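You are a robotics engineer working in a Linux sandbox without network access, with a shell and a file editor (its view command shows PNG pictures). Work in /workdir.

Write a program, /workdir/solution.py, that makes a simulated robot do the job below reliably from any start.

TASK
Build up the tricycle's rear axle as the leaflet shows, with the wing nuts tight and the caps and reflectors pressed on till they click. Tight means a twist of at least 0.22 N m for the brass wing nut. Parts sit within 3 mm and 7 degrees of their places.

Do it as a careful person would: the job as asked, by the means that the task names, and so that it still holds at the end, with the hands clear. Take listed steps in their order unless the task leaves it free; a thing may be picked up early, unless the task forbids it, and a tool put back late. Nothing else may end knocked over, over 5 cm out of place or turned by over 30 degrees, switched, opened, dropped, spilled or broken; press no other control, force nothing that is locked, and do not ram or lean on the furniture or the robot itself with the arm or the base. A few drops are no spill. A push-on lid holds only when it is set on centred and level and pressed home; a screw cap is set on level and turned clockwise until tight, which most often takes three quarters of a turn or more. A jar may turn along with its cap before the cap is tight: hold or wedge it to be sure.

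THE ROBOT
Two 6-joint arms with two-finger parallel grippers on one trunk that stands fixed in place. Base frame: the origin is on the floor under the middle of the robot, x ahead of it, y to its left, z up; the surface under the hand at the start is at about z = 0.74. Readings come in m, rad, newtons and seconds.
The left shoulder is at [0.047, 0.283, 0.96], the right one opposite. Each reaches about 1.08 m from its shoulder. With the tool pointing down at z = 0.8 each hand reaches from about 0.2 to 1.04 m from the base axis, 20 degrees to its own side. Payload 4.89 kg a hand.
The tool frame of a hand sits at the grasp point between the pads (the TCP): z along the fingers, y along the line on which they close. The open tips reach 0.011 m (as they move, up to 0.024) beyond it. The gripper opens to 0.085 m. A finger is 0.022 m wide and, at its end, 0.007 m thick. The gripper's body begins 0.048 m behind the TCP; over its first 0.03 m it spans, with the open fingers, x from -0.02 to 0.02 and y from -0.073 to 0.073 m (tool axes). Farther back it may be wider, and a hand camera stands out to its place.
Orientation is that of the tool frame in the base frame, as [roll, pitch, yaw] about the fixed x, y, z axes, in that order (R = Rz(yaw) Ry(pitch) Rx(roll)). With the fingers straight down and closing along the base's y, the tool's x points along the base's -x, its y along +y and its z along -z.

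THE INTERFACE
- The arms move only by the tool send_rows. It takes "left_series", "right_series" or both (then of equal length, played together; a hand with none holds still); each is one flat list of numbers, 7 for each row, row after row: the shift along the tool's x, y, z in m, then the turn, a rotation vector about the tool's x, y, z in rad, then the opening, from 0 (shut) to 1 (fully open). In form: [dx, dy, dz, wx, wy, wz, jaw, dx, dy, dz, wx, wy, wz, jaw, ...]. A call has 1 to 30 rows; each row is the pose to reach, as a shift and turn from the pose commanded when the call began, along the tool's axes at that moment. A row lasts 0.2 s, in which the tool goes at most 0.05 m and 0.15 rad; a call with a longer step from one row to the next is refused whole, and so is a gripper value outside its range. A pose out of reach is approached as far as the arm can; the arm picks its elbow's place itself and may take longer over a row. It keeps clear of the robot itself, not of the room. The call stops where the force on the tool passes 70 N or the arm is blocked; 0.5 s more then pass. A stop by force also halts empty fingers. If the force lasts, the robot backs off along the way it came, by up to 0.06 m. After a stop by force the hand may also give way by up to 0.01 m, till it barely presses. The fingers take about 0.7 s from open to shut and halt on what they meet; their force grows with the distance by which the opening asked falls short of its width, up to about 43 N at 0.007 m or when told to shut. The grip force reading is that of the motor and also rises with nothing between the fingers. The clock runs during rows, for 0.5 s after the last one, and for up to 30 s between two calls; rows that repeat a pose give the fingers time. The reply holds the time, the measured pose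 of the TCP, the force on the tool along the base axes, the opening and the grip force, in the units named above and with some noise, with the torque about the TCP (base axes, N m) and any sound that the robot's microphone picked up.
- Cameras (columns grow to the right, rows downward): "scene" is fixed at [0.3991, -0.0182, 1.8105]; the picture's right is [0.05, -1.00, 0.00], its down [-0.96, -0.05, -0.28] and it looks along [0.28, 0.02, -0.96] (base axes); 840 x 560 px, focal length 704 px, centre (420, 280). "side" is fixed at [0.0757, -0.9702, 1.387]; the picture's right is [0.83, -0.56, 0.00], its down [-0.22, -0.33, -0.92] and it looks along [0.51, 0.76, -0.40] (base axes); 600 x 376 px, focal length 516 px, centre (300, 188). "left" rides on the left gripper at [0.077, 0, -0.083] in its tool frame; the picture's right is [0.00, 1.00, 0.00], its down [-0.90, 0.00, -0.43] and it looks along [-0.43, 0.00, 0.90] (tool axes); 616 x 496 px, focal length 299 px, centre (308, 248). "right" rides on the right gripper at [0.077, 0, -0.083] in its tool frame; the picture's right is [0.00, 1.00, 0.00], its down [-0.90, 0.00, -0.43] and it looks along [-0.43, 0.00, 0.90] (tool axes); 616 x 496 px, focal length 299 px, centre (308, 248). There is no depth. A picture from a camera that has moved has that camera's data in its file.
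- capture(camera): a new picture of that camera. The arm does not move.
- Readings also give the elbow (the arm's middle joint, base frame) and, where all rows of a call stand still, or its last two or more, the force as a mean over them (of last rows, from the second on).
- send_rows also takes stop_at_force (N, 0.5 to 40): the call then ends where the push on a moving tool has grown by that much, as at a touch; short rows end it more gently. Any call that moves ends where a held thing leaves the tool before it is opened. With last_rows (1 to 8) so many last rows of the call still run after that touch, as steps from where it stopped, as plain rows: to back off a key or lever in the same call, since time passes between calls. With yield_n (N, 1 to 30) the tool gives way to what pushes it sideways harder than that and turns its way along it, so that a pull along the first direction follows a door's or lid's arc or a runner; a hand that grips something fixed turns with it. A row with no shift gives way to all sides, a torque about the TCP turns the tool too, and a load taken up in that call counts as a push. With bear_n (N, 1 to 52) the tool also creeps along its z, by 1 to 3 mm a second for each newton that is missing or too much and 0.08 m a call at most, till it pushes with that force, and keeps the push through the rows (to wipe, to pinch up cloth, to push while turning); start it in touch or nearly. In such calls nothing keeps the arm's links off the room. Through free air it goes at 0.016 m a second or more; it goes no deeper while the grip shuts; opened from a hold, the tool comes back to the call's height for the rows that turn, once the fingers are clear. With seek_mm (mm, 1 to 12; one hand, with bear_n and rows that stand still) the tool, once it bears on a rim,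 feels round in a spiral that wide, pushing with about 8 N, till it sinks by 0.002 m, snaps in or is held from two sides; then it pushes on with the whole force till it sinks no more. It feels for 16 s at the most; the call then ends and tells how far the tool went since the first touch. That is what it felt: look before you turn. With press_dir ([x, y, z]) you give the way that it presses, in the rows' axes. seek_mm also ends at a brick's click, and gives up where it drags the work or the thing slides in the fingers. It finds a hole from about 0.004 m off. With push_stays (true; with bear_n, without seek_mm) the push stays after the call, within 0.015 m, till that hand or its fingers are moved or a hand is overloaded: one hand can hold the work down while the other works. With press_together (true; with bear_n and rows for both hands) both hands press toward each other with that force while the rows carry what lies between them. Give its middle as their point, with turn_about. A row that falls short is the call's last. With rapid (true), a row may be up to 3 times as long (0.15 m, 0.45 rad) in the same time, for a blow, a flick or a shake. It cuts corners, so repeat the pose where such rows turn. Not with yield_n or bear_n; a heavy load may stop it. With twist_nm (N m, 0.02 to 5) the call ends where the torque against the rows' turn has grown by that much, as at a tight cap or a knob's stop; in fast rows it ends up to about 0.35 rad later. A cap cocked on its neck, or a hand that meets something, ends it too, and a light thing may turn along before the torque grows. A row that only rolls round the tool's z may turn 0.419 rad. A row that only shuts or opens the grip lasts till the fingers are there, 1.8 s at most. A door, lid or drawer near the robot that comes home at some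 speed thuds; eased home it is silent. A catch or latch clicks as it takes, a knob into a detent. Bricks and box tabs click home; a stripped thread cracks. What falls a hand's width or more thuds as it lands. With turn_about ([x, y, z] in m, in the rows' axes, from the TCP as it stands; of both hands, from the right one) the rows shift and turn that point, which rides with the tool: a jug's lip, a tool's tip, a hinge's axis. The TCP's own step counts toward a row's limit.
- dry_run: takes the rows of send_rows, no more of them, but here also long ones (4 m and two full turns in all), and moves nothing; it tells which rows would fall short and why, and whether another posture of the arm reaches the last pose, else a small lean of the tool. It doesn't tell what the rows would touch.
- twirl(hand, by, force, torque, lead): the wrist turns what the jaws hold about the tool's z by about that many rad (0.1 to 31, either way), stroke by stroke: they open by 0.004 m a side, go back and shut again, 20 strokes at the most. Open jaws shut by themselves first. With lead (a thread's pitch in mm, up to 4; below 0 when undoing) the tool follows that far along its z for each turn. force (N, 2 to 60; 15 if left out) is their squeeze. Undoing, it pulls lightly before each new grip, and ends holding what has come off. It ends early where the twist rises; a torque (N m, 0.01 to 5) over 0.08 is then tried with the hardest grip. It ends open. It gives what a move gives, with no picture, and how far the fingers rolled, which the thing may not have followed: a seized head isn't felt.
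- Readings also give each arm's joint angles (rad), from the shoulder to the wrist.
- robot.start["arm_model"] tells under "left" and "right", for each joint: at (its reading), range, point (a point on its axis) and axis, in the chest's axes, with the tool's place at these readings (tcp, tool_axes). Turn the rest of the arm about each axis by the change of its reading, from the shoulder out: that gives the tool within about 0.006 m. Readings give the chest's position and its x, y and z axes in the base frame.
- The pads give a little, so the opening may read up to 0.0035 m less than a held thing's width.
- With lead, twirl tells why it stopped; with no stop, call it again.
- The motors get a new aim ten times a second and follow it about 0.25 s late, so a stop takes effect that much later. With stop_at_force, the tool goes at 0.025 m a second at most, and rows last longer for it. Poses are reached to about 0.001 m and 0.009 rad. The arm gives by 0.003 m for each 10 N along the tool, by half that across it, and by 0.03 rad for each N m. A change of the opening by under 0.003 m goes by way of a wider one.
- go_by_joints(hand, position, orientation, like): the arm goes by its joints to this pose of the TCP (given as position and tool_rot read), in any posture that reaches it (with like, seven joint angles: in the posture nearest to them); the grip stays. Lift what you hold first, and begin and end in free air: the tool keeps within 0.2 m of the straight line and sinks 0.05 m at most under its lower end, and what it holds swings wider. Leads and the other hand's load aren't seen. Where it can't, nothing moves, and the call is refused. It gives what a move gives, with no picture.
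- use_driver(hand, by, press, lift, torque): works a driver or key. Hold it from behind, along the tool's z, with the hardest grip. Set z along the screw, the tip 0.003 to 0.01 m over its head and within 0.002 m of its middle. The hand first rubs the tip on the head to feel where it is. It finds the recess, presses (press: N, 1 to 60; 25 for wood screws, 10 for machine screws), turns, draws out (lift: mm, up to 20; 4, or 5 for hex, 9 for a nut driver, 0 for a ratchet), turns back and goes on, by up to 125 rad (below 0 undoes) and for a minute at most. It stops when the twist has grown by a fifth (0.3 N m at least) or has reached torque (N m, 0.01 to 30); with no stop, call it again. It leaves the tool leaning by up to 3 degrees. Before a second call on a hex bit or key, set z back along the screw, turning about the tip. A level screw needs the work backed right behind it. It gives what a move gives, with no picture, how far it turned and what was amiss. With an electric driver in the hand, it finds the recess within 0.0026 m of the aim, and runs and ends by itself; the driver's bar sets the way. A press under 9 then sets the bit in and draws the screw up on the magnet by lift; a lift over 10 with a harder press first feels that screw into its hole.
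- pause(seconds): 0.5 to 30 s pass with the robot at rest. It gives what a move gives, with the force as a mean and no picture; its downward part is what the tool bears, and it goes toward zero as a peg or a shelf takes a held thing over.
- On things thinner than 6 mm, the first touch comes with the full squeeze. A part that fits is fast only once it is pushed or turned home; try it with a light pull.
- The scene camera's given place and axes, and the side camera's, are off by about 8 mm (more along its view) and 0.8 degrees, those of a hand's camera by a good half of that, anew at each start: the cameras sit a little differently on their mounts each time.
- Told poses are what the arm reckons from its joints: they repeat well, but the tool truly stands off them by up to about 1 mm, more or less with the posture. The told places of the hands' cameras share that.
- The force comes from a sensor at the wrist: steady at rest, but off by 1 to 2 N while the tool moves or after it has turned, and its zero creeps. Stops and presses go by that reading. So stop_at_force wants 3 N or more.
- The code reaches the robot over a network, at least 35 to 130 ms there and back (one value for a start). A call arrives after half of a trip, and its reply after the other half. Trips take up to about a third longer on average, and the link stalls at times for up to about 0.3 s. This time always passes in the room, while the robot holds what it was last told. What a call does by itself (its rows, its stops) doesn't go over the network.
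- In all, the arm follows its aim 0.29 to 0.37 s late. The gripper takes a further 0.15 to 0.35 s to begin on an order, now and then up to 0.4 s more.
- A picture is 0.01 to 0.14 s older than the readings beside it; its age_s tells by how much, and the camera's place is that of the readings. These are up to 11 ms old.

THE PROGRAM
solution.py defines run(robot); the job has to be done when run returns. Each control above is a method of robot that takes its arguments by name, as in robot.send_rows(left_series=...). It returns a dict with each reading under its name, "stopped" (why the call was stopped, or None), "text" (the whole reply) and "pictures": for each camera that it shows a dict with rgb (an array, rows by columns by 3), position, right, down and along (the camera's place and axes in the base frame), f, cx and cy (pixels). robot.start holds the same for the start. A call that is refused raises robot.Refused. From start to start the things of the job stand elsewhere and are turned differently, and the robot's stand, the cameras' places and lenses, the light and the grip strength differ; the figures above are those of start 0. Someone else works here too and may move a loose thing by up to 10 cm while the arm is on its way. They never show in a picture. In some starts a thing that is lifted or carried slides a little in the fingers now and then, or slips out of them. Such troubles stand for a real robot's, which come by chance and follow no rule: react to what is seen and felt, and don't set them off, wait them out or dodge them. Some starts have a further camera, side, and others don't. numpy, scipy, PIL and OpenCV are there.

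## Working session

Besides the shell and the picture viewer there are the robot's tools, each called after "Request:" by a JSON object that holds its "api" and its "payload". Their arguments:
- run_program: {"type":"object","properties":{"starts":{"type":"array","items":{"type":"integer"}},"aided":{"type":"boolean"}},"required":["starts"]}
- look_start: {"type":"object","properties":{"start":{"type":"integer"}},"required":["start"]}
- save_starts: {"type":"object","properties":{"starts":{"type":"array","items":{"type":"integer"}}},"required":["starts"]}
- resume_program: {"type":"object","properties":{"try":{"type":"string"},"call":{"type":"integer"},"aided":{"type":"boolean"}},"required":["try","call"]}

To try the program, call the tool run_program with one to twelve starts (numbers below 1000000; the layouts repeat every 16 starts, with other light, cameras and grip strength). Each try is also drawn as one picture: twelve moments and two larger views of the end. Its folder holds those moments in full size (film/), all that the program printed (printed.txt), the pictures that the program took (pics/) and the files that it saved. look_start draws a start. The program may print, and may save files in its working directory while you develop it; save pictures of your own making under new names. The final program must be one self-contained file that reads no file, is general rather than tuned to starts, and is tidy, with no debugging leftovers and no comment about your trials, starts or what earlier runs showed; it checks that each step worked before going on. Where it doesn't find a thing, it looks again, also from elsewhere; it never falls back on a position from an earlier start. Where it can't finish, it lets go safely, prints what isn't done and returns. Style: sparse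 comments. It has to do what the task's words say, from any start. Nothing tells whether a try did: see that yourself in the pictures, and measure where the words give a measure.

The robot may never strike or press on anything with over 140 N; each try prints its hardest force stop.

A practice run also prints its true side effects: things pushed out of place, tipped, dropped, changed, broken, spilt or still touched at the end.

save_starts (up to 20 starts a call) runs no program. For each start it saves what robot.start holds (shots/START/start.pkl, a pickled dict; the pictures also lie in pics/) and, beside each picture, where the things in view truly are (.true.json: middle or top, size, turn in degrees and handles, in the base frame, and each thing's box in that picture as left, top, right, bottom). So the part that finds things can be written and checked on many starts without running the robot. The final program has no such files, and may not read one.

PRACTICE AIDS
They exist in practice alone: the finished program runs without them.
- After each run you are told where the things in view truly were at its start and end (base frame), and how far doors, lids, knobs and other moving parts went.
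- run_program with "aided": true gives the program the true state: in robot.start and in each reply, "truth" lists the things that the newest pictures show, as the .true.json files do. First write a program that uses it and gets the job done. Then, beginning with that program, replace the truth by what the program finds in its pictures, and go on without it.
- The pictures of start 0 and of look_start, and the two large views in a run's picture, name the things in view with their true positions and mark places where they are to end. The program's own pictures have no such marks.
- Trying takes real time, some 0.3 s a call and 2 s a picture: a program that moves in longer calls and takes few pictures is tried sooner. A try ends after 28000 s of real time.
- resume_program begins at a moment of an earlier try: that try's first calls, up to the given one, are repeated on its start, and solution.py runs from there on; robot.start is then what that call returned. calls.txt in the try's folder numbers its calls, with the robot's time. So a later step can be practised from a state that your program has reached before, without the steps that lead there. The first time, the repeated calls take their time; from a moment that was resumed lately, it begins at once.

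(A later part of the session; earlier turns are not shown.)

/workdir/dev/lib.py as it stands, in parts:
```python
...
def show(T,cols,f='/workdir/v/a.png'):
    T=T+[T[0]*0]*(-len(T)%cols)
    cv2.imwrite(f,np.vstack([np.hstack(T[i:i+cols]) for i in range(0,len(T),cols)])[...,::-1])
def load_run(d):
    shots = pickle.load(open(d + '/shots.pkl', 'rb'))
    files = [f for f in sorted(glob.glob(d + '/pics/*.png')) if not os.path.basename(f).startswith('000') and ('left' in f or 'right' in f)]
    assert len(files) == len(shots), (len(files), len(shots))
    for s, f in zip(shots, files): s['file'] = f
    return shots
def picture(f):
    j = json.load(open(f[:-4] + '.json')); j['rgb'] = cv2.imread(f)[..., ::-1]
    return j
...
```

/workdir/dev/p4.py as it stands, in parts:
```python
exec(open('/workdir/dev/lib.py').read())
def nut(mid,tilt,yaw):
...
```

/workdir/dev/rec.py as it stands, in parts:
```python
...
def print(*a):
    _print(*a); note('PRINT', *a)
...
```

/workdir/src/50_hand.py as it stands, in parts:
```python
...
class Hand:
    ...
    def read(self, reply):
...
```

```bash
cd /workdir && cut -c1-170 runs/013_start35/log.txt | grep -v -E "gripped" | head -130; tail -5 runs/013_start32/calls.txt
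```

```text
  15.8 frame left [899.9 140.2 739.9  -0.5] [-0.7 -1.5  0.2  6.8  1.4  9.7]
  33.5 frame right [900.5 141.  740.6   0.3] [ 1.5 -0.2 10.1  8.4 -1.4 -2.5]
  33.5 plan right spacer 4.8 right w17 off [-3.   0.  23.2] tilt 15>15 turn 0 to [ -3. -97. 100.]
  37.5 sight right spacer [-0.6  0.4  0. ] [0.  0.  2.2] 0.8
  47.7 sight right spacer [-0.7  0.   2.6] [-25.1  -0.   -6.7] 0.89
  57.3 pushed [-0.4 -0.1  0.6] [-1.4 -0.7  0.7] 
  60.5 sight right spacer [ 0.5 -1.7  0. ] [0. 0. 0.] 0.69
  60.5 plan left spacer 2.9 left w17 off [-3.   0.  21.7] tilt 0>0 turn 0 to [ -3.  97. 100.]
  68.6 sight left spacer [-1.1 -0.8  0. ] [-0.   0.   4.8] 0.81
  78.8 sight left spacer [-0.  -0.   3.1] [29.1  0.   0. ] 0.85
  88.3 pushed [ 0.  -0.2 -0.2] [-0.   0.9 -0.6] 
  91.6 sight left spacer [ 0.9 -5.9  0. ] [0. 0. 0.] 0.54
  91.6 plan left washer 0.3 left w28 off [-0.   0.  19.1] tilt 15>15 turn 0 to [ -3.  110.5 100. ]
  94.5 sight left washer [0.2 0.2 0. ] [0.  0.  0.5] 0.83
 104.5 sight left washer [0.  0.1 0.4] [-3.9  0.   0. ] 0.93
 113.0 pushed [-0.1 -0.5 -0.3] [-0.   0.4  1. ] 
 116.5 sight left washer [-0.1  1.2  0. ] [0. 0. 0.] 0.89
 116.5 plan right washer 1.2 right w28 off [ 0.   0.  19.1] tilt 15>15 turn 0 to [  -3.  -110.5  100. ]
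 124.9 sight right washer [ 0.2 -0.   0. ] [-0.   0.   3.3] 0.87
 135.2 sight right washer [ 0.2  0.  -0.6] [ 2.3 -0.   0.6] 0.91
 143.6 pushed [-0.1  0.1 -0. ] [-0.2 -1.7  0.1] 
 147.1 sight right washer [-0.1  0.2  0. ] [0. 0. 0.] 0.9
 148.9 spots [(np.float64(0.5), array([ -84., -148.,   12.])), (np.float64(0.47), array([ -36., -152.,   12.]))]
 159.2 inspect left wing nut [ -84. -148.   12.] [ -81.6 -144.8    1.1] 0 0.8306
 161.8 spots [(np.float64(0.31), array([ -84., -144.,   12.])), (np.float64(0.15), array([ -32., -136.,   12.]))]
 173.3 inspect right wing nut [ -84. -144.   12.] [ -81.7 -145.1    0. ] 0 0.8914
 173.3 plan right wing nut 3.8 left w41 off [ 8.5 -0.  31. ] tilt 22>23 turn 16 to [-30. 252.   0.]
 187.0 sight right wing nut [-1.8  0.8  0. ] [-0.   0.   3.4] 0.86
 204.3 set down [-30.  252.1   2.4] True
 209.3 spots [(np.float64(0.59), array([-32., 252.,  12.]))]
 223.5 inspect right wing nut [-32. 252.  12.] [-27.4 252.2  -0.3] 0 0.921
 223.5 plan left wing nut 0.9 left w41 off [ 3.8 -0.  28.2] tilt 15>15 turn 47 to [ 35. 252.   0.]
 234.8 sight left wing nut [ 0.2 -0.2  0. ] [-0.  -0.  -0.1] 0
 234.8 PRINT left wing nut: it is not where it was
 243.3 spots [(np.float64(0.5), array([ -36., -148.,   12.])), (np.float64(0.34), array([-12.,  80., 128.])), (np.float64(0.16), array([-36., 236.,  12.]))]
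 253.7 inspect left wing nut [ -36. -148.   12.] [ -32.8 -146.8   -0.1] 0 0.8969
 253.7 plan left wing nut 2.2 right w41 off [-8.8 -0.  29.2] tilt 37>38 turn 32 to [ -30. -252.    0.]
 266.1 sight left wing nut [0.3 0.6 0. ] [0.  0.  0.6] 0.69
 290.8 set down [ -29.4 -251.9    0.3] True
 296.4 spots []
 298.2 spots [(np.float64(0.52), array([ -32., -248.,   12.]))]
 318.8 inspect left wing nut [ -32. -248.   12.] [ -30.1 -251.5    0.1] 0 0.9093
 318.8 plan right wheel 0.4 right w22 off [ 0.  0. 75.] tilt 15>15 turn 0 to [  -3. -131.  100.]
 323.2 sight right wheel [-0.1 -0.6  0. ] [-0.  -0.  -0.2] 0.94
 333.0 sight right wheel [ 0.1  0.  -0.4] [0.  7.1 0. ] 0.95
 341.0 pushed [-0.4  0.6  0.1] [-0.6 -4.7 -1.5] 
 344.6 sight right wheel [1.4 0.  0. ] [0. 0. 0.] 0.95
 344.6 plan left wheel 0.2 left w22 off [ 0.  0. 75.] tilt 15>15 turn 0 to [ -3. 131. 100.]
 351.3 sight left wheel [ 1.  -0.1  0. ] [-0.   0.  -0.1] 0.94
 361.1 sight left wheel [-0.7 -0.   2.6] [ 0.  -9.7  0. ] 0.94
 369.2 pushed [ 0.3 -1.7  0.4] [-0.3  4.3 -2.5] 
 372.4 sight left wheel [ 1.9 -0.9  0. ] [0. 0. 0.] 0.94
 372.4 plan left washer 0.6 left w28 off [-0.   0.  19.1] tilt 15>15 turn 0 to [ -3.  151.3 100. ]
 377.8 sight left washer [-0.  -0.1  0. ] [-0.  -0.   0.9] 0.81
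 388.5 sight left washer [-0.  -0.2 -0.8] [-3.5 -0.   0. ] 0.93
 394.7 pushed [ 0.4 -0.2  0.3] [-0.5  1.4  0.5] 
 398.0 sight left washer [ 0.1 -0.8  0. ] [0. 0. 0.] 0.92
 398.0 plan right washer 1.2 right w28 off [-0.   0.  19.1] tilt 15>15 turn 0 to [  -3.  -151.3  100. ]
 405.1 sight right washer [ 0.2 -0.3  0. ] [-0.   0.  -0.2] 0.84
 415.9 sight right washer [ 0.   0.1 -0.4] [ 3.5 -0.  -0. ] 0.93
 419.8 rim [ -0.1 -22.8  -0.1]
 433.9 sought [-0.4  2.1  0.2]
 433.9 pushed [-0.4  2.1  0.2] [-0.8 -1.1 -0.5] 
 437.1 sight right washer [-0.1  0.6  0. ] [0. 0. 0.] 0.92
 437.1 plan right linch pin 3.2 right w9 off [-0.5  0.  35.5] tilt 15>15 turn 0 to [  -3.  -158.   106.5]
 440.8 sight right linch pin [0.3 1.  0. ] [0.  0.  9.8] 0.52
 452.1 sight right linch pin [-0.6 -2.3  8.8] [29.6 -7.8  0. ] 0.49
 458.1 pushed [ 0.3 -0.1 -0.5] [ 0.2 -0.   0.7] 
 461.1 sight right linch pin [-0.9 -1.5  0. ] [0. 0. 0.] 0.73
 461.1 plan left linch pin 3.5 left w9 off [-0.5  0.  32.5] tilt 15>15 turn 0 to [ -3.  158.  106.5]
 471.2 sight left linch pin [ 0.5 -6.3  0. ] [ 0.  0. 21.] 0.48
 483.1 sight left linch pin [-0.   0.7  2.6] [-13.7  -0.   -0. ] 0.65
 489.1 pushed [ 0.3 -0.1 -0.2] [ 0.1 -0.3  0.7] 
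 492.3 sight left linch pin [1.1 2.6 0. ] [0. 0. 0.] 0.78
 492.3 plan left cap 0.6 left w26 off [ 1.5  0.  19.2] tilt 0>0 turn 0 to [ -3. 173. 100.]
 495.0 sight left cap [-0.4 -1.3  0. ] [-0.  -0.   2.3] 0.88
 505.0 sight left cap [-0.   0.   1.1] [-41.5  -0.   -0.1] 0.69
 510.6 pushed [ 0.2  1.2 -0.6] [1.1 1.8 0.1] 
 514.2 pressed [-0.   0.  -0.4] [-0.8  3.3  0.8] heard: snap
 517.5 sight left cap [ 0.2 -1.4  0. ] [0. 0. 0.] 0.87
 517.5 plan right cap 1.3 right w26 off [ 1.4  0.  18.9] tilt 15>15 turn 0 to [  -3. -173.  100.]
 525.2 sight right cap [-0.3  3.   0. ] [ 0.   0.  -1.8] 0.85
 535.0 sight right cap [ 0.  -1.7  6.4] [-42.7   0.    0.1] 0.36
 540.6 pushed [-0.4 -1.1 -0.3] [-0.7 -1.5 -0.6] 
 544.5 pressed [-0.5  0.4 -0.6] [ 0.8 -2.6 -0.7] heard: snap
 547.8 sight right cap [-0.2  7.7  0. ] [0. 0. 0.] 0.8
 547.8 plan left tread 3.0 left w56 off [ 0.   0.  18.4] tilt 0>0 turn 0 to [ -3.   0. 121.]
 556.2 sight left tread [ 0.4 -0.3  0. ] [ 0.  0. -0.] 0.96
 568.1 sight left tread [-0.   0.  -2.3] [ 0.8 -0.  -0. ] 0.97
 573.7 pushed [-0.5 -0.8  0.1] [-0.3  0.5  0.6] 
 576.9 sight left tread [-0.3 -3.1  0. ] [0. 0. 0.] 0.96
 576.9 plan left wing nut 1.5 right w41 off [10.2  0.  26.7] tilt 30>30 turn 2 to [ -8.   0. 124.]
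 591.4 sight left wing nut [ 0.5 -0.2  0. ] [ 0.  -0.  -1.5] 0.94
 608.2 set down [ -8.3   1.5 123.7] True
 612.8 spots [(np.float64(0.79), array([ -4.,   4., 128.])), (np.float64(0.38), array([-36., 236.,  12.])), (np.float64(0.19), array([-36.,  72., 128.])), (np.float64(0.1
 627.8 inspect left wing nut [ -4.   4. 128.] [ -8.6   1.9 123.9] 0 0.8426
 627.8 plan left wing nut 2.7 left w17 off [ 0.  0. 27.] tilt 0>0 turn 1 to [ -3.  58. 124.]
 633.8 sight left wing nut [-0.5  0.4  0. ] [-0.   0.   1.3] 0.87
 643.8 sight left wing nut [ 1.5 -2.7  2.2] [-13.8  -7.9  -0. ] 0.85
 647.5 on stud [ -3.2  58.2 130.8]
 654.0 turned [ -2.6  57.1 130.1] [-0.7 -0.8  0.6]
 656.6 pull True [ -2.7  57.1 130.2]
 656.6 pushed [-0.3  0.2  6.2] [ 0.2 -0.1  0. ] 
 672.0 stroke 0 [-0.3 -0.2 -0. ] [-1.9  0.8 -5.1] 0.0216 [ 0.   0.1 -0.1] None
 680.2 stroke 1 [-0.3 -0.2 -0. ] [-1.9  0.8 -4.5] 0.0207 [ 0.1 -0.1  0.4] None
 688.3 stroke 2 [-0.3 -0.3 -0.1] [-2.8  0.8 -4.5] 0.0213 [-0.1 -0.2 -0. ] None
 696.8 stroke 3 [-0.2 -0.3 -0. ] [-2.3 -0.2 -4.5] 0.0216 [-0.1 -0.2  0.1] None
 705.0 stroke 4 [-0.3 -0.2 -0.1] [-1.5  0.3 -4.1] 0.0213 [ 0.   0.1 -0.2] None
 712.7 stroke 5 [-0.4 -0.2 -0. ] [-1.   1.9 -5.3] 0.0213 [ 0.1 -0.2 -0.1] None
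 720.5 stroke 6 [-0.3 -0.2 -0. ] [-1.1  1.  -4.9] 0.0221 [0.1 0.  0.1] None
 728.8 stroke 7 [-0.3 -0.2  0. ] [-1.4  1.  -4.2] 0.0213 [ 0.1 -0.2 -0.4] None
 740.6 stroke 8 [-0.4 -0.2 -0. ] [-1.6  1.  -4.7] 0.0216 [-0.2  0.1 -0.6] None
 752.1 stroke 9 [-0.2 -0.2 -0. ] [-1.3  0.3 -5.1] 0.0221 [-0.1  0.1 -0.1] None
 760.4 stroke 10 [-0.1 -0.  -0. ] [-0.1  0.4 -1. ] 0.0207 [0.1 0.  0.1] stopped in row 11 (left hand): the torque grew by the amount asked; the commanded pose is now the 
 761.3 tight 0.04 
 762.2 tight 0.07 
 763.1 tight 0.08 
 764.0 tight 0.14 
 764.9 tight 0.15 
 765.8 tight 0.16 
 766.7 tight 0.19 
 767.6 tight 0.23 
 768.6 tight 0.26 
 769.5 tight 0.29 
 771.1 tight 0.28 
 772.0 tight 0.4 
 773.2 PRINT left wing nut: the left hand was stopped: stopped in row 2 (left hand): the held thing left the tool; the commanded pose is now the measured one
 776.6 spots [(np.float64(0.65), array([ 12.,  48., 128.])), (np.float64(0.53), array([-36., 244.,  12.])), (np.float64(0.22), array([-44., -80., 128.]))]
 785.2 inspect left wing nut [ 12.  48. 128.] [ -3.1  57.5 124.1] 0 0.8085
 785.2 plan left wing nut 2.5 left w17 off [ 0.  0. 27.] tilt 0>0 turn 4 to [ -3.  58. 124.]
41 80.5 s send_rows
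42 80.7 s capture
43 81.9 s send_rows
44 84.8 s send_rows
45 88.5 s send_rows
```

```bash
cd /workdir && grep -E " (647.5|645|644|772.0)" runs/013_start35/calls.txt; cat > solution.py <<'EOF'
def run(robot):
    for i in range(45):
        r = robot.send_rows(left_series=[0,0,0,0,0,0.07,0.021/0.085]*3)
        print(i*4+4, r['left_wrist_torque'][2], r['left_finger_gap'], r['stopped'] or '', *[l for l in r['text'].split('\n') if 'heard' in l], end=' | ')
        if 'crack' in r['text']: break
    print([l for l in r['text'].split('\n') if 'mean' in l], list(r))
EOF
cat > dev/sh.py <<'EOF'
exec(open('/workdir/dev/lib.py').read())
# sh.py RUN scale t1 t2 ... : pictures nearest these times
S=load_run('runs/'+sys.argv[1]); k=float(sys.argv[2]); T=[]
for t in map(float,sys.argv[3:]):
    s=min(S,key=lambda s:abs(s['t']-t)); im=cv2.resize(np.ascontiguousarray(picture(s['file'])['rgb']),None,fx=k,fy=k,interpolation=cv2.INTER_AREA); cv2.putText(im,f"{s['t']}",(2,12),0,.4,(255,255,0)); T.append(im)
show(T,min(len(T),int(1600/(616*k))))
EOF
python dev/sh.py 013_start35 0.7 296.4 266.1 785
```

```text
301 645.0 s send_rows
302 647.5 s send_rows
353 772.0 s send_rows
```

View /workdir/v/a.png

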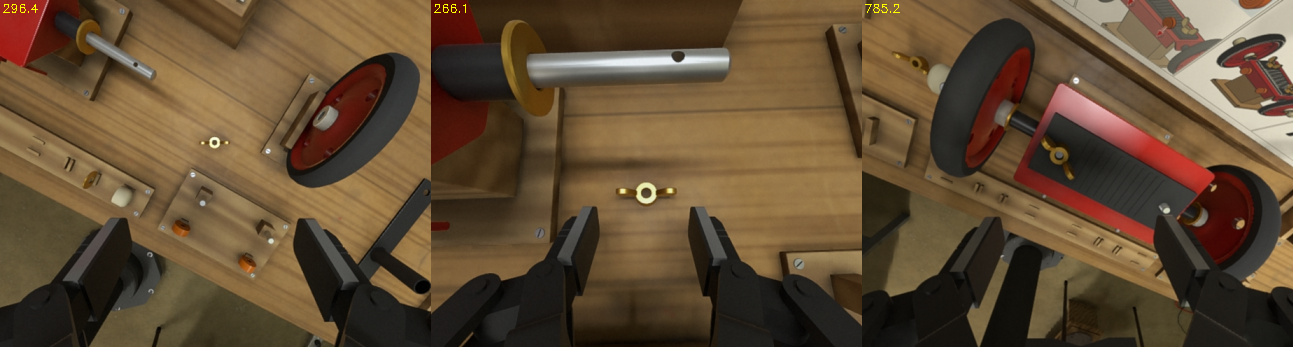

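Request:
{"api": "resume_program", "payload": {"try": "013_start35", "call": 353}}

```text
start 35: the program ran to its end; ended at 834 s after 45 calls; force stops 0; side effects: tread nut is still touched; picture: runs/014_start35/film.png
truly, at the start (base frame, m): axle spacer middle [0.743, 0.18, 0.757], turned 0.0 degrees; axle washer middle [0.743, 0.23, 0.763], turned 0.0 degrees; axle washer middle [0.743, 0.27, 0.763], turned 0.0 degrees; repainted wheel middle [0.95, 0.49, 0.82], turned 0.0 degrees; linch pin middle [0.8, -0.135, 0.772], turned -90.0 degrees; axle spacer middle [0.743, 0.1, 0.757], turned 0.0 degrees; axle washer middle [0.743, 0.05, 0.763], turned 0.0 degrees; axle washer middle [0.743, 0.01, 0.763], turned 0.0 degrees; repainted wheel middle [0.95, -0.21, 0.82], turned 0.0 degrees; linch pin middle [0.8, -0.235, 0.772], turned -90.0 degrees; rubber tread middle [0.76, 0.465, 0.764], turned -90.0 degrees; axle cap middle [0.743, 0.319, 0.762], turned 0.0 degrees; tail reflector middle [0.742, -0.13, 0.761], turned -90.0 degrees; brass wing nut middle [0.819, -0.005, 0.751], turned -106.0 degrees; axle cap middle [0.743, -0.04, 0.762], turned 0.0 degrees; tail reflector middle [0.742, -0.24, 0.761], turned -90.0 degrees
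truly, at the end (base frame, m): axle spacer middle [0.897, 0.237, 0.84], turned 0.0 degrees; axle washer middle [0.897, 0.25, 0.84], turned 0.0 degrees; axle washer middle [0.897, 0.29, 0.84], turned 0.0 degrees; repainted wheel middle [0.897, 0.27, 0.839], turned 0.0 degrees; linch pin middle [0.898, 0.298, 0.846], turned -90.0 degrees; axle spacer middle [0.897, 0.043, 0.84], turned 0.0 degrees; axle washer middle [0.897, 0.029, 0.84], turned 0.0 degrees; axle washer middle [0.897, -0.011, 0.84], turned 0.0 degrees; repainted wheel middle [0.897, 0.009, 0.839], turned 0.0 degrees; linch pin middle [0.898, -0.018, 0.846], turned -90.0 degrees; rubber tread middle [0.896, 0.139, 0.861], turned -90.0 degrees; axle cap middle [0.897, 0.313, 0.84], turned 0.0 degrees; tail reflector middle [0.742, -0.13, 0.761], turned -90.0 degrees; brass wing nut middle [0.873, 0.392, 0.751], turned -93.0 degrees; axle cap middle [0.897, -0.033, 0.84], turned 0.0 degrees; tail reflector middle [0.742, -0.24, 0.761], turned -90.0 degrees
4 0.37 0.0241  | 8 0.46 0.0241  | 12 0.51 0.0244  | 16 0.48 0.0249  | 20 0.66 0.0252  | 24 0.76 0.0255  | 28 0.92 0.026  | 32 0.99 0.0263  | 36 1.01 0.0269  | 40 1.12 0.0272  | 44 1.11 0.0277  | 48 1.42 0.0277  | 52 1.45 0.028  | 56 1.54 0.0283  | 60 1.62 0.0288  | 64 1.67 0.0291  | 68 1.74 0.0297  | 72 1.84 0.0305  | 76 1.89 0.0308  | 80 1.8 0.0319  | 84 1.93 0.0328  | 88 0.82 0.0325  | 92 0.72 0.0333  | 96 0.76 0.0336  | 100 0.71 0.0336  | 104 0.65 0.0333  | 108 0.6 0.0333  | 112 0.48 0.0316  | 116 0.36 0.03  | 120 -0.07 0.0207 stopped in row 3 (left hand): the held thing left the tool; the commanded pose is now the measured one | 124 0.01 0.0207  | 128 0.09 0.0213  | 132 0.12 0.0216  | 136 0.15 0.0216  | 140 0.18 0.0216  | 144 0.21 0.0213  | 148 0.31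 0.0216  | 152 0.42 0.0213  | 156 0.59 0.0216  | 160 0.67 0.0216  | 164 0.76 0.0216  | 168 0.84 0.0216  | 172 1.0 0.0216  | 176 1.09 0.0216  | 180 1.11 0.0207  | ['left_mean force: [-50.38, -18.42, 0.3]', 'right_mean force: [-1.01, -2.12, -0.02]'] ['stopped', 'text', 't', 'left_position', 'left_tool_rot', 'left_contact_force', 'left_mean force', 'left_wrist_torque', 'left_finger_gap', 'left_grasp_force', 'left_joint angles', 'left_elbow', 'right_position', 'right_tool_rot', 'right_contact_force', 'right_mean force', 'right_wrist_torque', 'right_finger_gap', 'right_grasp_force', 'right_joint angles', 'right_elbow', "left joints allow a turn about the tool's z of", 'chest position', 'chest axes', 'pictures']
```

```bash
cd /workdir && ls && wc -l src/*.py dev/*.py
```

```text
dev
pics
runs
shots
solution.py
src
start0
v
   201 src/10_model.py
    98 src/20_parts.py
   147 src/30_vision.py
   142 src/40_fit.py
   246 src/50_hand.py
    83 src/60_plan.py
   255 src/70_job.py
    19 dev/b2.py
    26 dev/b3.py
    65 dev/ba.py
    92 dev/base.py
    28 dev/c1.py
    15 dev/e1.py
    35 dev/e2.py
    28 dev/e3.py
    11 dev/e4.py
    39 dev/e5.py
    24 dev/e6.py
    23 dev/e7.py
    37 dev/e8.py
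    27 dev/e9.py
    12 dev/k1.py
    49 dev/lib.py
    36 dev/m1.py
    17 dev/m2.py
    17 dev/mont.py
     9 dev/n1.py
    13 dev/n2.py
    17 dev/n3.py
    31 dev/ov.py
    16 dev/ov2.py
     9 dev/p1.py
     6 dev/p2.py
     9 dev/p3.py
    17 dev/p4.py
    41 dev/rec.py
     6 dev/sh.py
    60 dev/sk.py
     9 dev/t1.py
  2015 total
```

```bash
cd /workdir && cat src/10_model.py src/20_parts.py
```

```text
"""Builds up the tricycle's rear axle in the order of the leaflet.

All planning is in the bench frame: its origin is on the bench top under the middle of the
axle stand, x points away from the robot and y runs along the axle. Each hand finds that
frame, and its own camera's seat, from the screws that hold the fixtures down.
"""
import itertools
from collections import namedtuple

import cv2
import numpy as np
from scipy import ndimage
from scipy.optimize import least_squares
from scipy.spatial.transform import Rotation

X, Y, Z = np.eye(3)
DOWN = np.diag([-1.0, 1.0, -1.0])
OPEN = 0.085
norm = np.linalg.norm


class GiveUp(Exception):
    """The job cannot go on."""


class Retry(Exception):
    """This attempt at a part has failed; the part has to be found again."""


def mm(*values):
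    return np.array(values, float) / 1000


def unit(v):
    return v / max(norm(v), 1e-12)


def cross(a, b):
    return np.array([a[1] * b[2] - a[2] * b[1], a[2] * b[0] - a[0] * b[2], a[0] * b[1] - a[1] * b[0]])


def exp(w):
    return cv2.Rodrigues(np.asarray(w, float))[0]


def log(R):
    return Rotation.from_matrix(R).as_rotvec()


def turn(axis, degrees):
    return exp(axis * np.radians(degrees))


def angle(a, b):
    return np.degrees(np.arccos(np.clip(unit(a) @ unit(b), -1, 1)))


def swing(a, b):
    """Rotation vector of the least turn from direction a to direction b."""
    axis = cross(a, b)
    if norm(axis) < 1e-9:
        axis = cross(a, X if abs(a[0]) < 0.9 else Y)
    return unit(axis) * np.radians(angle(a, b))


def tool(yaw, tilt):
    """Fingers down and turned by yaw, then tipped away from the camera's side by tilt."""
    return turn(Z, yaw) @ turn(Y, -tilt) @ DOWN


class Pose(namedtuple('Pose', 'p R')):
    def __matmul__(self, other):
        return Pose(self.p + self.R @ other.p, self.R @ other.R)

    def __invert__(self):
        return Pose(-self.R.T @ self.p, self.R.T)

    def __call__(self, points):
        return points @ self.R.T + self.p

    @property
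    def z(self):
        return self.R[:, 2]

    def shifted(self, shift):
        return Pose(self.p + shift, self.R)

    def spun(self, degrees):
        return Pose(self.p, self.R @ turn(Z, degrees))


def facing(p, z):
    """The pose with this z axis and a level y axis."""
    y = unit(cross(Z, z) if abs(z[2]) < 0.999 else cross(z, X))
    return Pose(p, np.c_[cross(y, z), y, z])


def lattice(*axes):
    return np.array(list(itertools.product(*axes)), float)


def box(x, y, z):
    return mm(sorted(x), sorted(y), sorted(z)).T


def pair(x, y, z):
    return [box(x, y, z), box(x, (-y[0], -y[1]), z)]


# ---------------------------------------------------------------- the work station

BENCH = box((-224, 290), (-1500, 428), (-45, 0))
SCREWS = np.vstack([
    [(-176, -403, 9), (-176, -247, 9), (-84, -247, 9)],
    lattice((-176, -138), (-203, 203), (9,)),
    lattice((-3, 103), (-379, -321, 321, 379), (9,)),
    lattice((-175, -105), (247, 403), (9,)),
    lattice((-58, 58), (-73, 73), (12,))]) / 1000
FIXTURES = [
    BENCH,
    box((290, 400), (-1500, 1000), (-45, 1000)),
    box((-183, -131), (-210, 210), (0, 8)),
    box((-183, -77), (-410, -240), (0, 8)),
    box((-182, -98), (240, 410), (0, 8)),
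    box((-160, -120), (285, 365), (8, 21)),
    box((-109, -91), (-284, -266), (8, 30)),
    box((-109, -91), (-384, -366), (8, 30)),
    box((-167, -149), (-276, -264), (8, 13)),
    box((-167, -149), (-386, -374), (8, 13)),
    *pair((-168, -146), (32, 48), (8, 12)),
    *pair((-166, -148), (84, 96), (8, 13)),
    *pair((-166, -148), (124, 136), (8, 13)),
    *pair((-170, -144), (172, 188), (8, 12)),
    *pair((-10, 110), (315, 385), (0, 8)),
    *pair((12, 88), (329, 371), (8, 32)),
    *pair((2, 98), (339, 361), (8, 20)),
    box((-65, 65), (-80, 80), (0, 11)),
    box((-35, 35), (-55, 55), (11, 90)),
    box((-53, 47), (-85, 85), (88, 118)),
    *pair((-65, -53), (42, 54), (96, 108)),
    *pair((-7, 1), (54, 62), (118, 132)),
    box((-8, 2), (-175, 175), (95, 105)),
    # the leaflet on its block
    box((88, 290), (-215, 215), (0, 82)),
    *[box((94 + 11 * k, 290), (-213, 213), (80 + 20 * k, 100 + 20 * k)) for k in range(14)],
    # the seat post, saddle and leaflet of the next job
    box((-139, -104), (-638, -480), (0, 5)),
    box((-104, 80), (-575, -545), (0, 5)),
    box((-59, -34), (-573, -548), (0, 85)),
    box((-142, 100), (-1000, -668), (0, 60)),
    *[box((80 + 33 * k, 290), (-1100, -620), (60 * k, 60 + 60 * k)) for k in range(5)]]


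def distance(points, boxes):
    """Signed distance from each point to the nearest box."""
    points, boxes = np.atleast_2d(points).astype(np.float32), np.asarray(boxes, np.float32)
    near = ((boxes[:, 0] < points.max(0) + 0.09) & (boxes[:, 1] > points.min(0) - 0.09)).all(1)
    if not near.any():
        return np.full(len(points), 0.09)
    d = [np.maximum(boxes[near, 0, i] - points[:, i, None], points[:, i, None] - boxes[near, 1, i])
         for i in range(3)]
    outside = np.sqrt(sum(np.maximum(e, 0) ** 2 for e in d))
    return (outside + np.minimum(np.maximum(np.maximum(d[0], d[1]), d[2]), 0)).min(1)


def hidden(eye, points, boxes):
    """Whether a box stands between the eye and each point."""
    rays, boxes = np.float32(points - eye + 1e-9), np.float32(np.reshape(boxes, (-1, 2, 3)) - eye)
    enter, leave = 0, 1
    for i in range(3):
        a, b = boxes[:, 0, i, None] / rays[:, i], boxes[:, 1, i, None] / rays[:, i]
        enter, leave = np.maximum(enter, np.minimum(a, b)), np.minimum(leave, np.maximum(a, b))
    return (enter < leave).any(0)


# ---------------------------------------------------------------- the gripper's shape

def tip_reach(gap):
    """How far the fingertips stand out beyond the TCP at this opening."""
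    return np.sqrt(0.05715 ** 2 - (gap / 2 - 0.0047) ** 2) - 0.0328


def rings(profile, n=24):
    """Points of a body turned about z, from (radius, z) in mm."""
    t = np.linspace(0, 2 * np.pi, n, endpoint=False)
    return np.vstack([np.c_[r * np.cos(t), r * np.sin(t), np.full(n, z)] for r, z in profile]) / 1000


PAD = lattice((-11, -5.5, 0, 5.5, 11), (0, 7), (0, -5, -10, -16)) / 1000
KNUCKLE = np.vstack([lattice((-11, 0, 11), (0, 12), (-22, -30, -38)),
                     lattice((-14, 0, 14), (0, 15, 30), (-42, -55))]) / 1000
BODY = np.vstack([lattice((-20, 0, 20), (-70, -55, -40, -20, 0, 20, 40, 55, 70), (-62, -80)) / 1000,
                  lattice((-19, 0, 19), (-50, -25, 0, 25, 50), (-48,)) / 1000,
                  lattice((-56, -35), (-18, 0, 18), (-84, -105, -126)) / 1000,
                  lattice((62, 80, 98), (-16, 0, 16), (-81, -98, -115)) / 1000,
                  rings([(40, z) for z in (-100, -125, -150, -175, -200)], 12)])


def fingers(points, gap):
    one = points + [0, gap / 2, tip_reach(gap)]
    return np.vstack([one, one * [1, -1, 1]])


# ---------------------------------------------------------------- the parts
# A part's z is its axis and points the way it would come off the tricycle.

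Grip = namedtuple('Grip', 'R places costs width')


def round_grips(width, low, high, best, spins=(0,), slants=range(-180, 180, 15)):
    """Tool poses that pinch the stretch low..high of the axis, with the fingers slanted to it."""
    width, line = width / 1000, np.outer(np.linspace(low, high, 9) / 1000, Z)
    tip = tip_reach(width)
    middles = lattice((-8, -3, 0, 3, 8), (0,), (2, -1, -2.5, -4.5, -8)) / 1000 + tip * Z
    grips = []
    for spin, slant in itertools.product(spins, slants):
        R = turn(Z, spin) @ tool(0, slant)
        places = line[4] - middles @ R.T
        on_pad = (line - places[:, None]) @ R
        inside = np.minimum(0.011 - abs(on_pad[..., 0]), tip - on_pad[..., 2])
        hold = np.sqrt(np.clip(inside / 0.004, 0, 1)).mean(1)
        costs = 4 * (1 - hold) + 30 * abs(middles[:, 0]) + (spin % 90 > 0)
        if best is not None:
            costs += min(abs(slant - best), 15 + abs(slant + best)) / 40
        grips.append(Grip(R, places[hold > 0.25], costs[hold > 0.25], width))
    return grips


def edge_grips(width, orientations, middle):
    return [Grip(R, -(R @ middle)[None], np.zeros(1), width / 1000) for R in orientations]


def wing(side):
    outline = ((7.5, 3), (19, 7.2), (20.4, 9.4), (20.4, 19.3), (18.8, 21.9), (15.5, 22.4), (12.3, 20.8), (6.5, 10.7))
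    return np.array([(side * r, y, z) for r, z in outline for y in (-2, 2)]) / 1000


class Shape:
    """pieces: convex point sets; spins: turns about z that leave it the same; bore: radius, from, to."""

    def __init__(self, name, colour, pieces, grips, spins=range(0, 360, 15), reversible=False, bore=None, cells=None):
        self.name, self.colour, self.pieces, self.grips = name, colour, pieces, grips
        self.spins, self.reversible, self.cells = spins, reversible, cells or pieces
        self.bore = [rings([(bore[0], z)]) for z in bore[1:]] if bore else []
        self.points = np.vstack(pieces)
        self.middle = (self.points.min(0) + self.points.max(0)) / 2
        self.radius = norm(self.points - self.middle, axis=1).max()

    def boxes(self, pose):
        return [np.array([cell.min(0), cell.max(0)]) for cell in map(pose, self.cells)]


TYRE = [(52, -11), (64, -11), (69, -8), (71.5, -3), (71.5, 3), (69, 8), (64, 11), (52, 11)]
HUB = rings([(12, -19), (12, 19)])
SPACER = Shape('spacer', 'black', [rings([(8.5, -12), (8.5, 12)])], round_grips(17, -12, 12, -90), reversible=True)
WASHER = Shape('washer', 'brass', [rings([(14, -1.25), (14, 1.25)])], round_grips(28, -1.2, 1.2, -75),
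               reversible=True, bore=(5.85, -1.25, 1.25))
WHEEL = Shape('wheel', 'wheel', [rings(TYRE)],
              edge_grips(22, [turn(X, 90) @ turn(Z, a) for a in (0, 180)], mm(0, 0, 75)), reversible=True,
              cells=[HUB, rings([(52, -4), (52, 4)])]
              + [rings(TYRE).reshape(-1, 24, 3)[:, [k - 2, k - 1, k]].reshape(-1, 3) for k in range(0, 24, 2)])
PIN = Shape('linch pin', 'steel', [rings([(4.5, -2), (4.5, 20.5)]), rings([(2, -20.5), (2, -2)])],
            round_grips(9, -1, 20, 15))
CAP = Shape('cap', 'cream', [rings([(13, -9.5), (13, 6), (11.5, 8.5), (8, 9.5)])], round_grips(26, -9, 6, -75))
TREAD = Shape('tread', 'black', [lattice((-78, 78), (-28, 28), (-3, 3)) / 1000],
              round_grips(56, -3, 3, 0, (0, 180), range(-45, 46, 15)), (0, 180),
              cells=[lattice((x, x + 26), (-28, 0, 28), (-3, 3)) / 1000 for x in range(-78, 78, 26)])
REFLECTOR = Shape('reflector', 'orange', [rings([(12.5, -5.5), (12.5, 4.5), (11, 5.5)])], round_grips(25, -5, 4, -60))
NUT = Shape('wing nut', 'brass', [rings([(8.5, 0), (7.2, 10.7)]), wing(1), wing(-1)],
            round_grips(17, 0, 10.5, None, (-20, 0, 20), np.arange(-60, 61, 7.5))
            + round_grips(40.8, 9.5, 19.5, None, (90,), np.arange(-180, 180, 7.5)),
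            (0, 180), bore=(4, 0, 10.7))


class Part:
    """A part, the place it is kept in, its place on the tricycle, and how far it slides on to get there."""

    def __init__(self, shape, side, store, home, run):
        self.shape, self.side, self.store, self.home, self.run = shape, side, store, home, run / 1000
        self.name = f"{'left' if side > 0 else 'right'} {shape.name}"
        self.pose, self.done = store, False


def leaflet():
    def on_axle(shape, s, store, y, run):
        return Part(shape, s, facing(mm(*store) * [1, s, 1], s * Y), facing(mm(-3, s * y, 100), s * Y), run)

    steps = [
        lambda s: on_axle(SPACER, s, (-157, 40, 17.2), 97, 90),
        lambda s: on_axle(WASHER, s, (-157, 90, 22.5), 110.5, 66),
        lambda s: on_axle(WHEEL, s, (50, 350, 80), 131, 63),
        lambda s: on_axle(WASHER, s, (-157, 130, 22.5), 151.3, 25),
        lambda s: Part(PIN, s, facing(mm(-100, 50 * s - 325, 32), Z), facing(mm(-3, s * 158, 106.5), Z), 19),
        lambda s: on_axle(CAP, s, (-157, 179.5, 21.5), 173, 11.5),
        lambda s: Part(TREAD, s, facing(mm(-140, 325, 24), Z).spun(90), facing(mm(-3, 0, 121), Z).spun(90), 13.4),
        lambda s: Part(NUT, s, None, facing(mm(-3, s * 58, 124), Z), 7.4),
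        lambda s: Part(REFLECTOR, s, facing(mm(-158, 55 * s - 325, 21), -X), facing(mm(-65, s * 48, 102), -X), 5.5)]
    parts = [step(s) for k, step in enumerate(steps) for s in ((1, -1) if k % 2 else (-1, 1))]
    return [part for part in parts if part.shape is not TREAD or part.side > 0]
```

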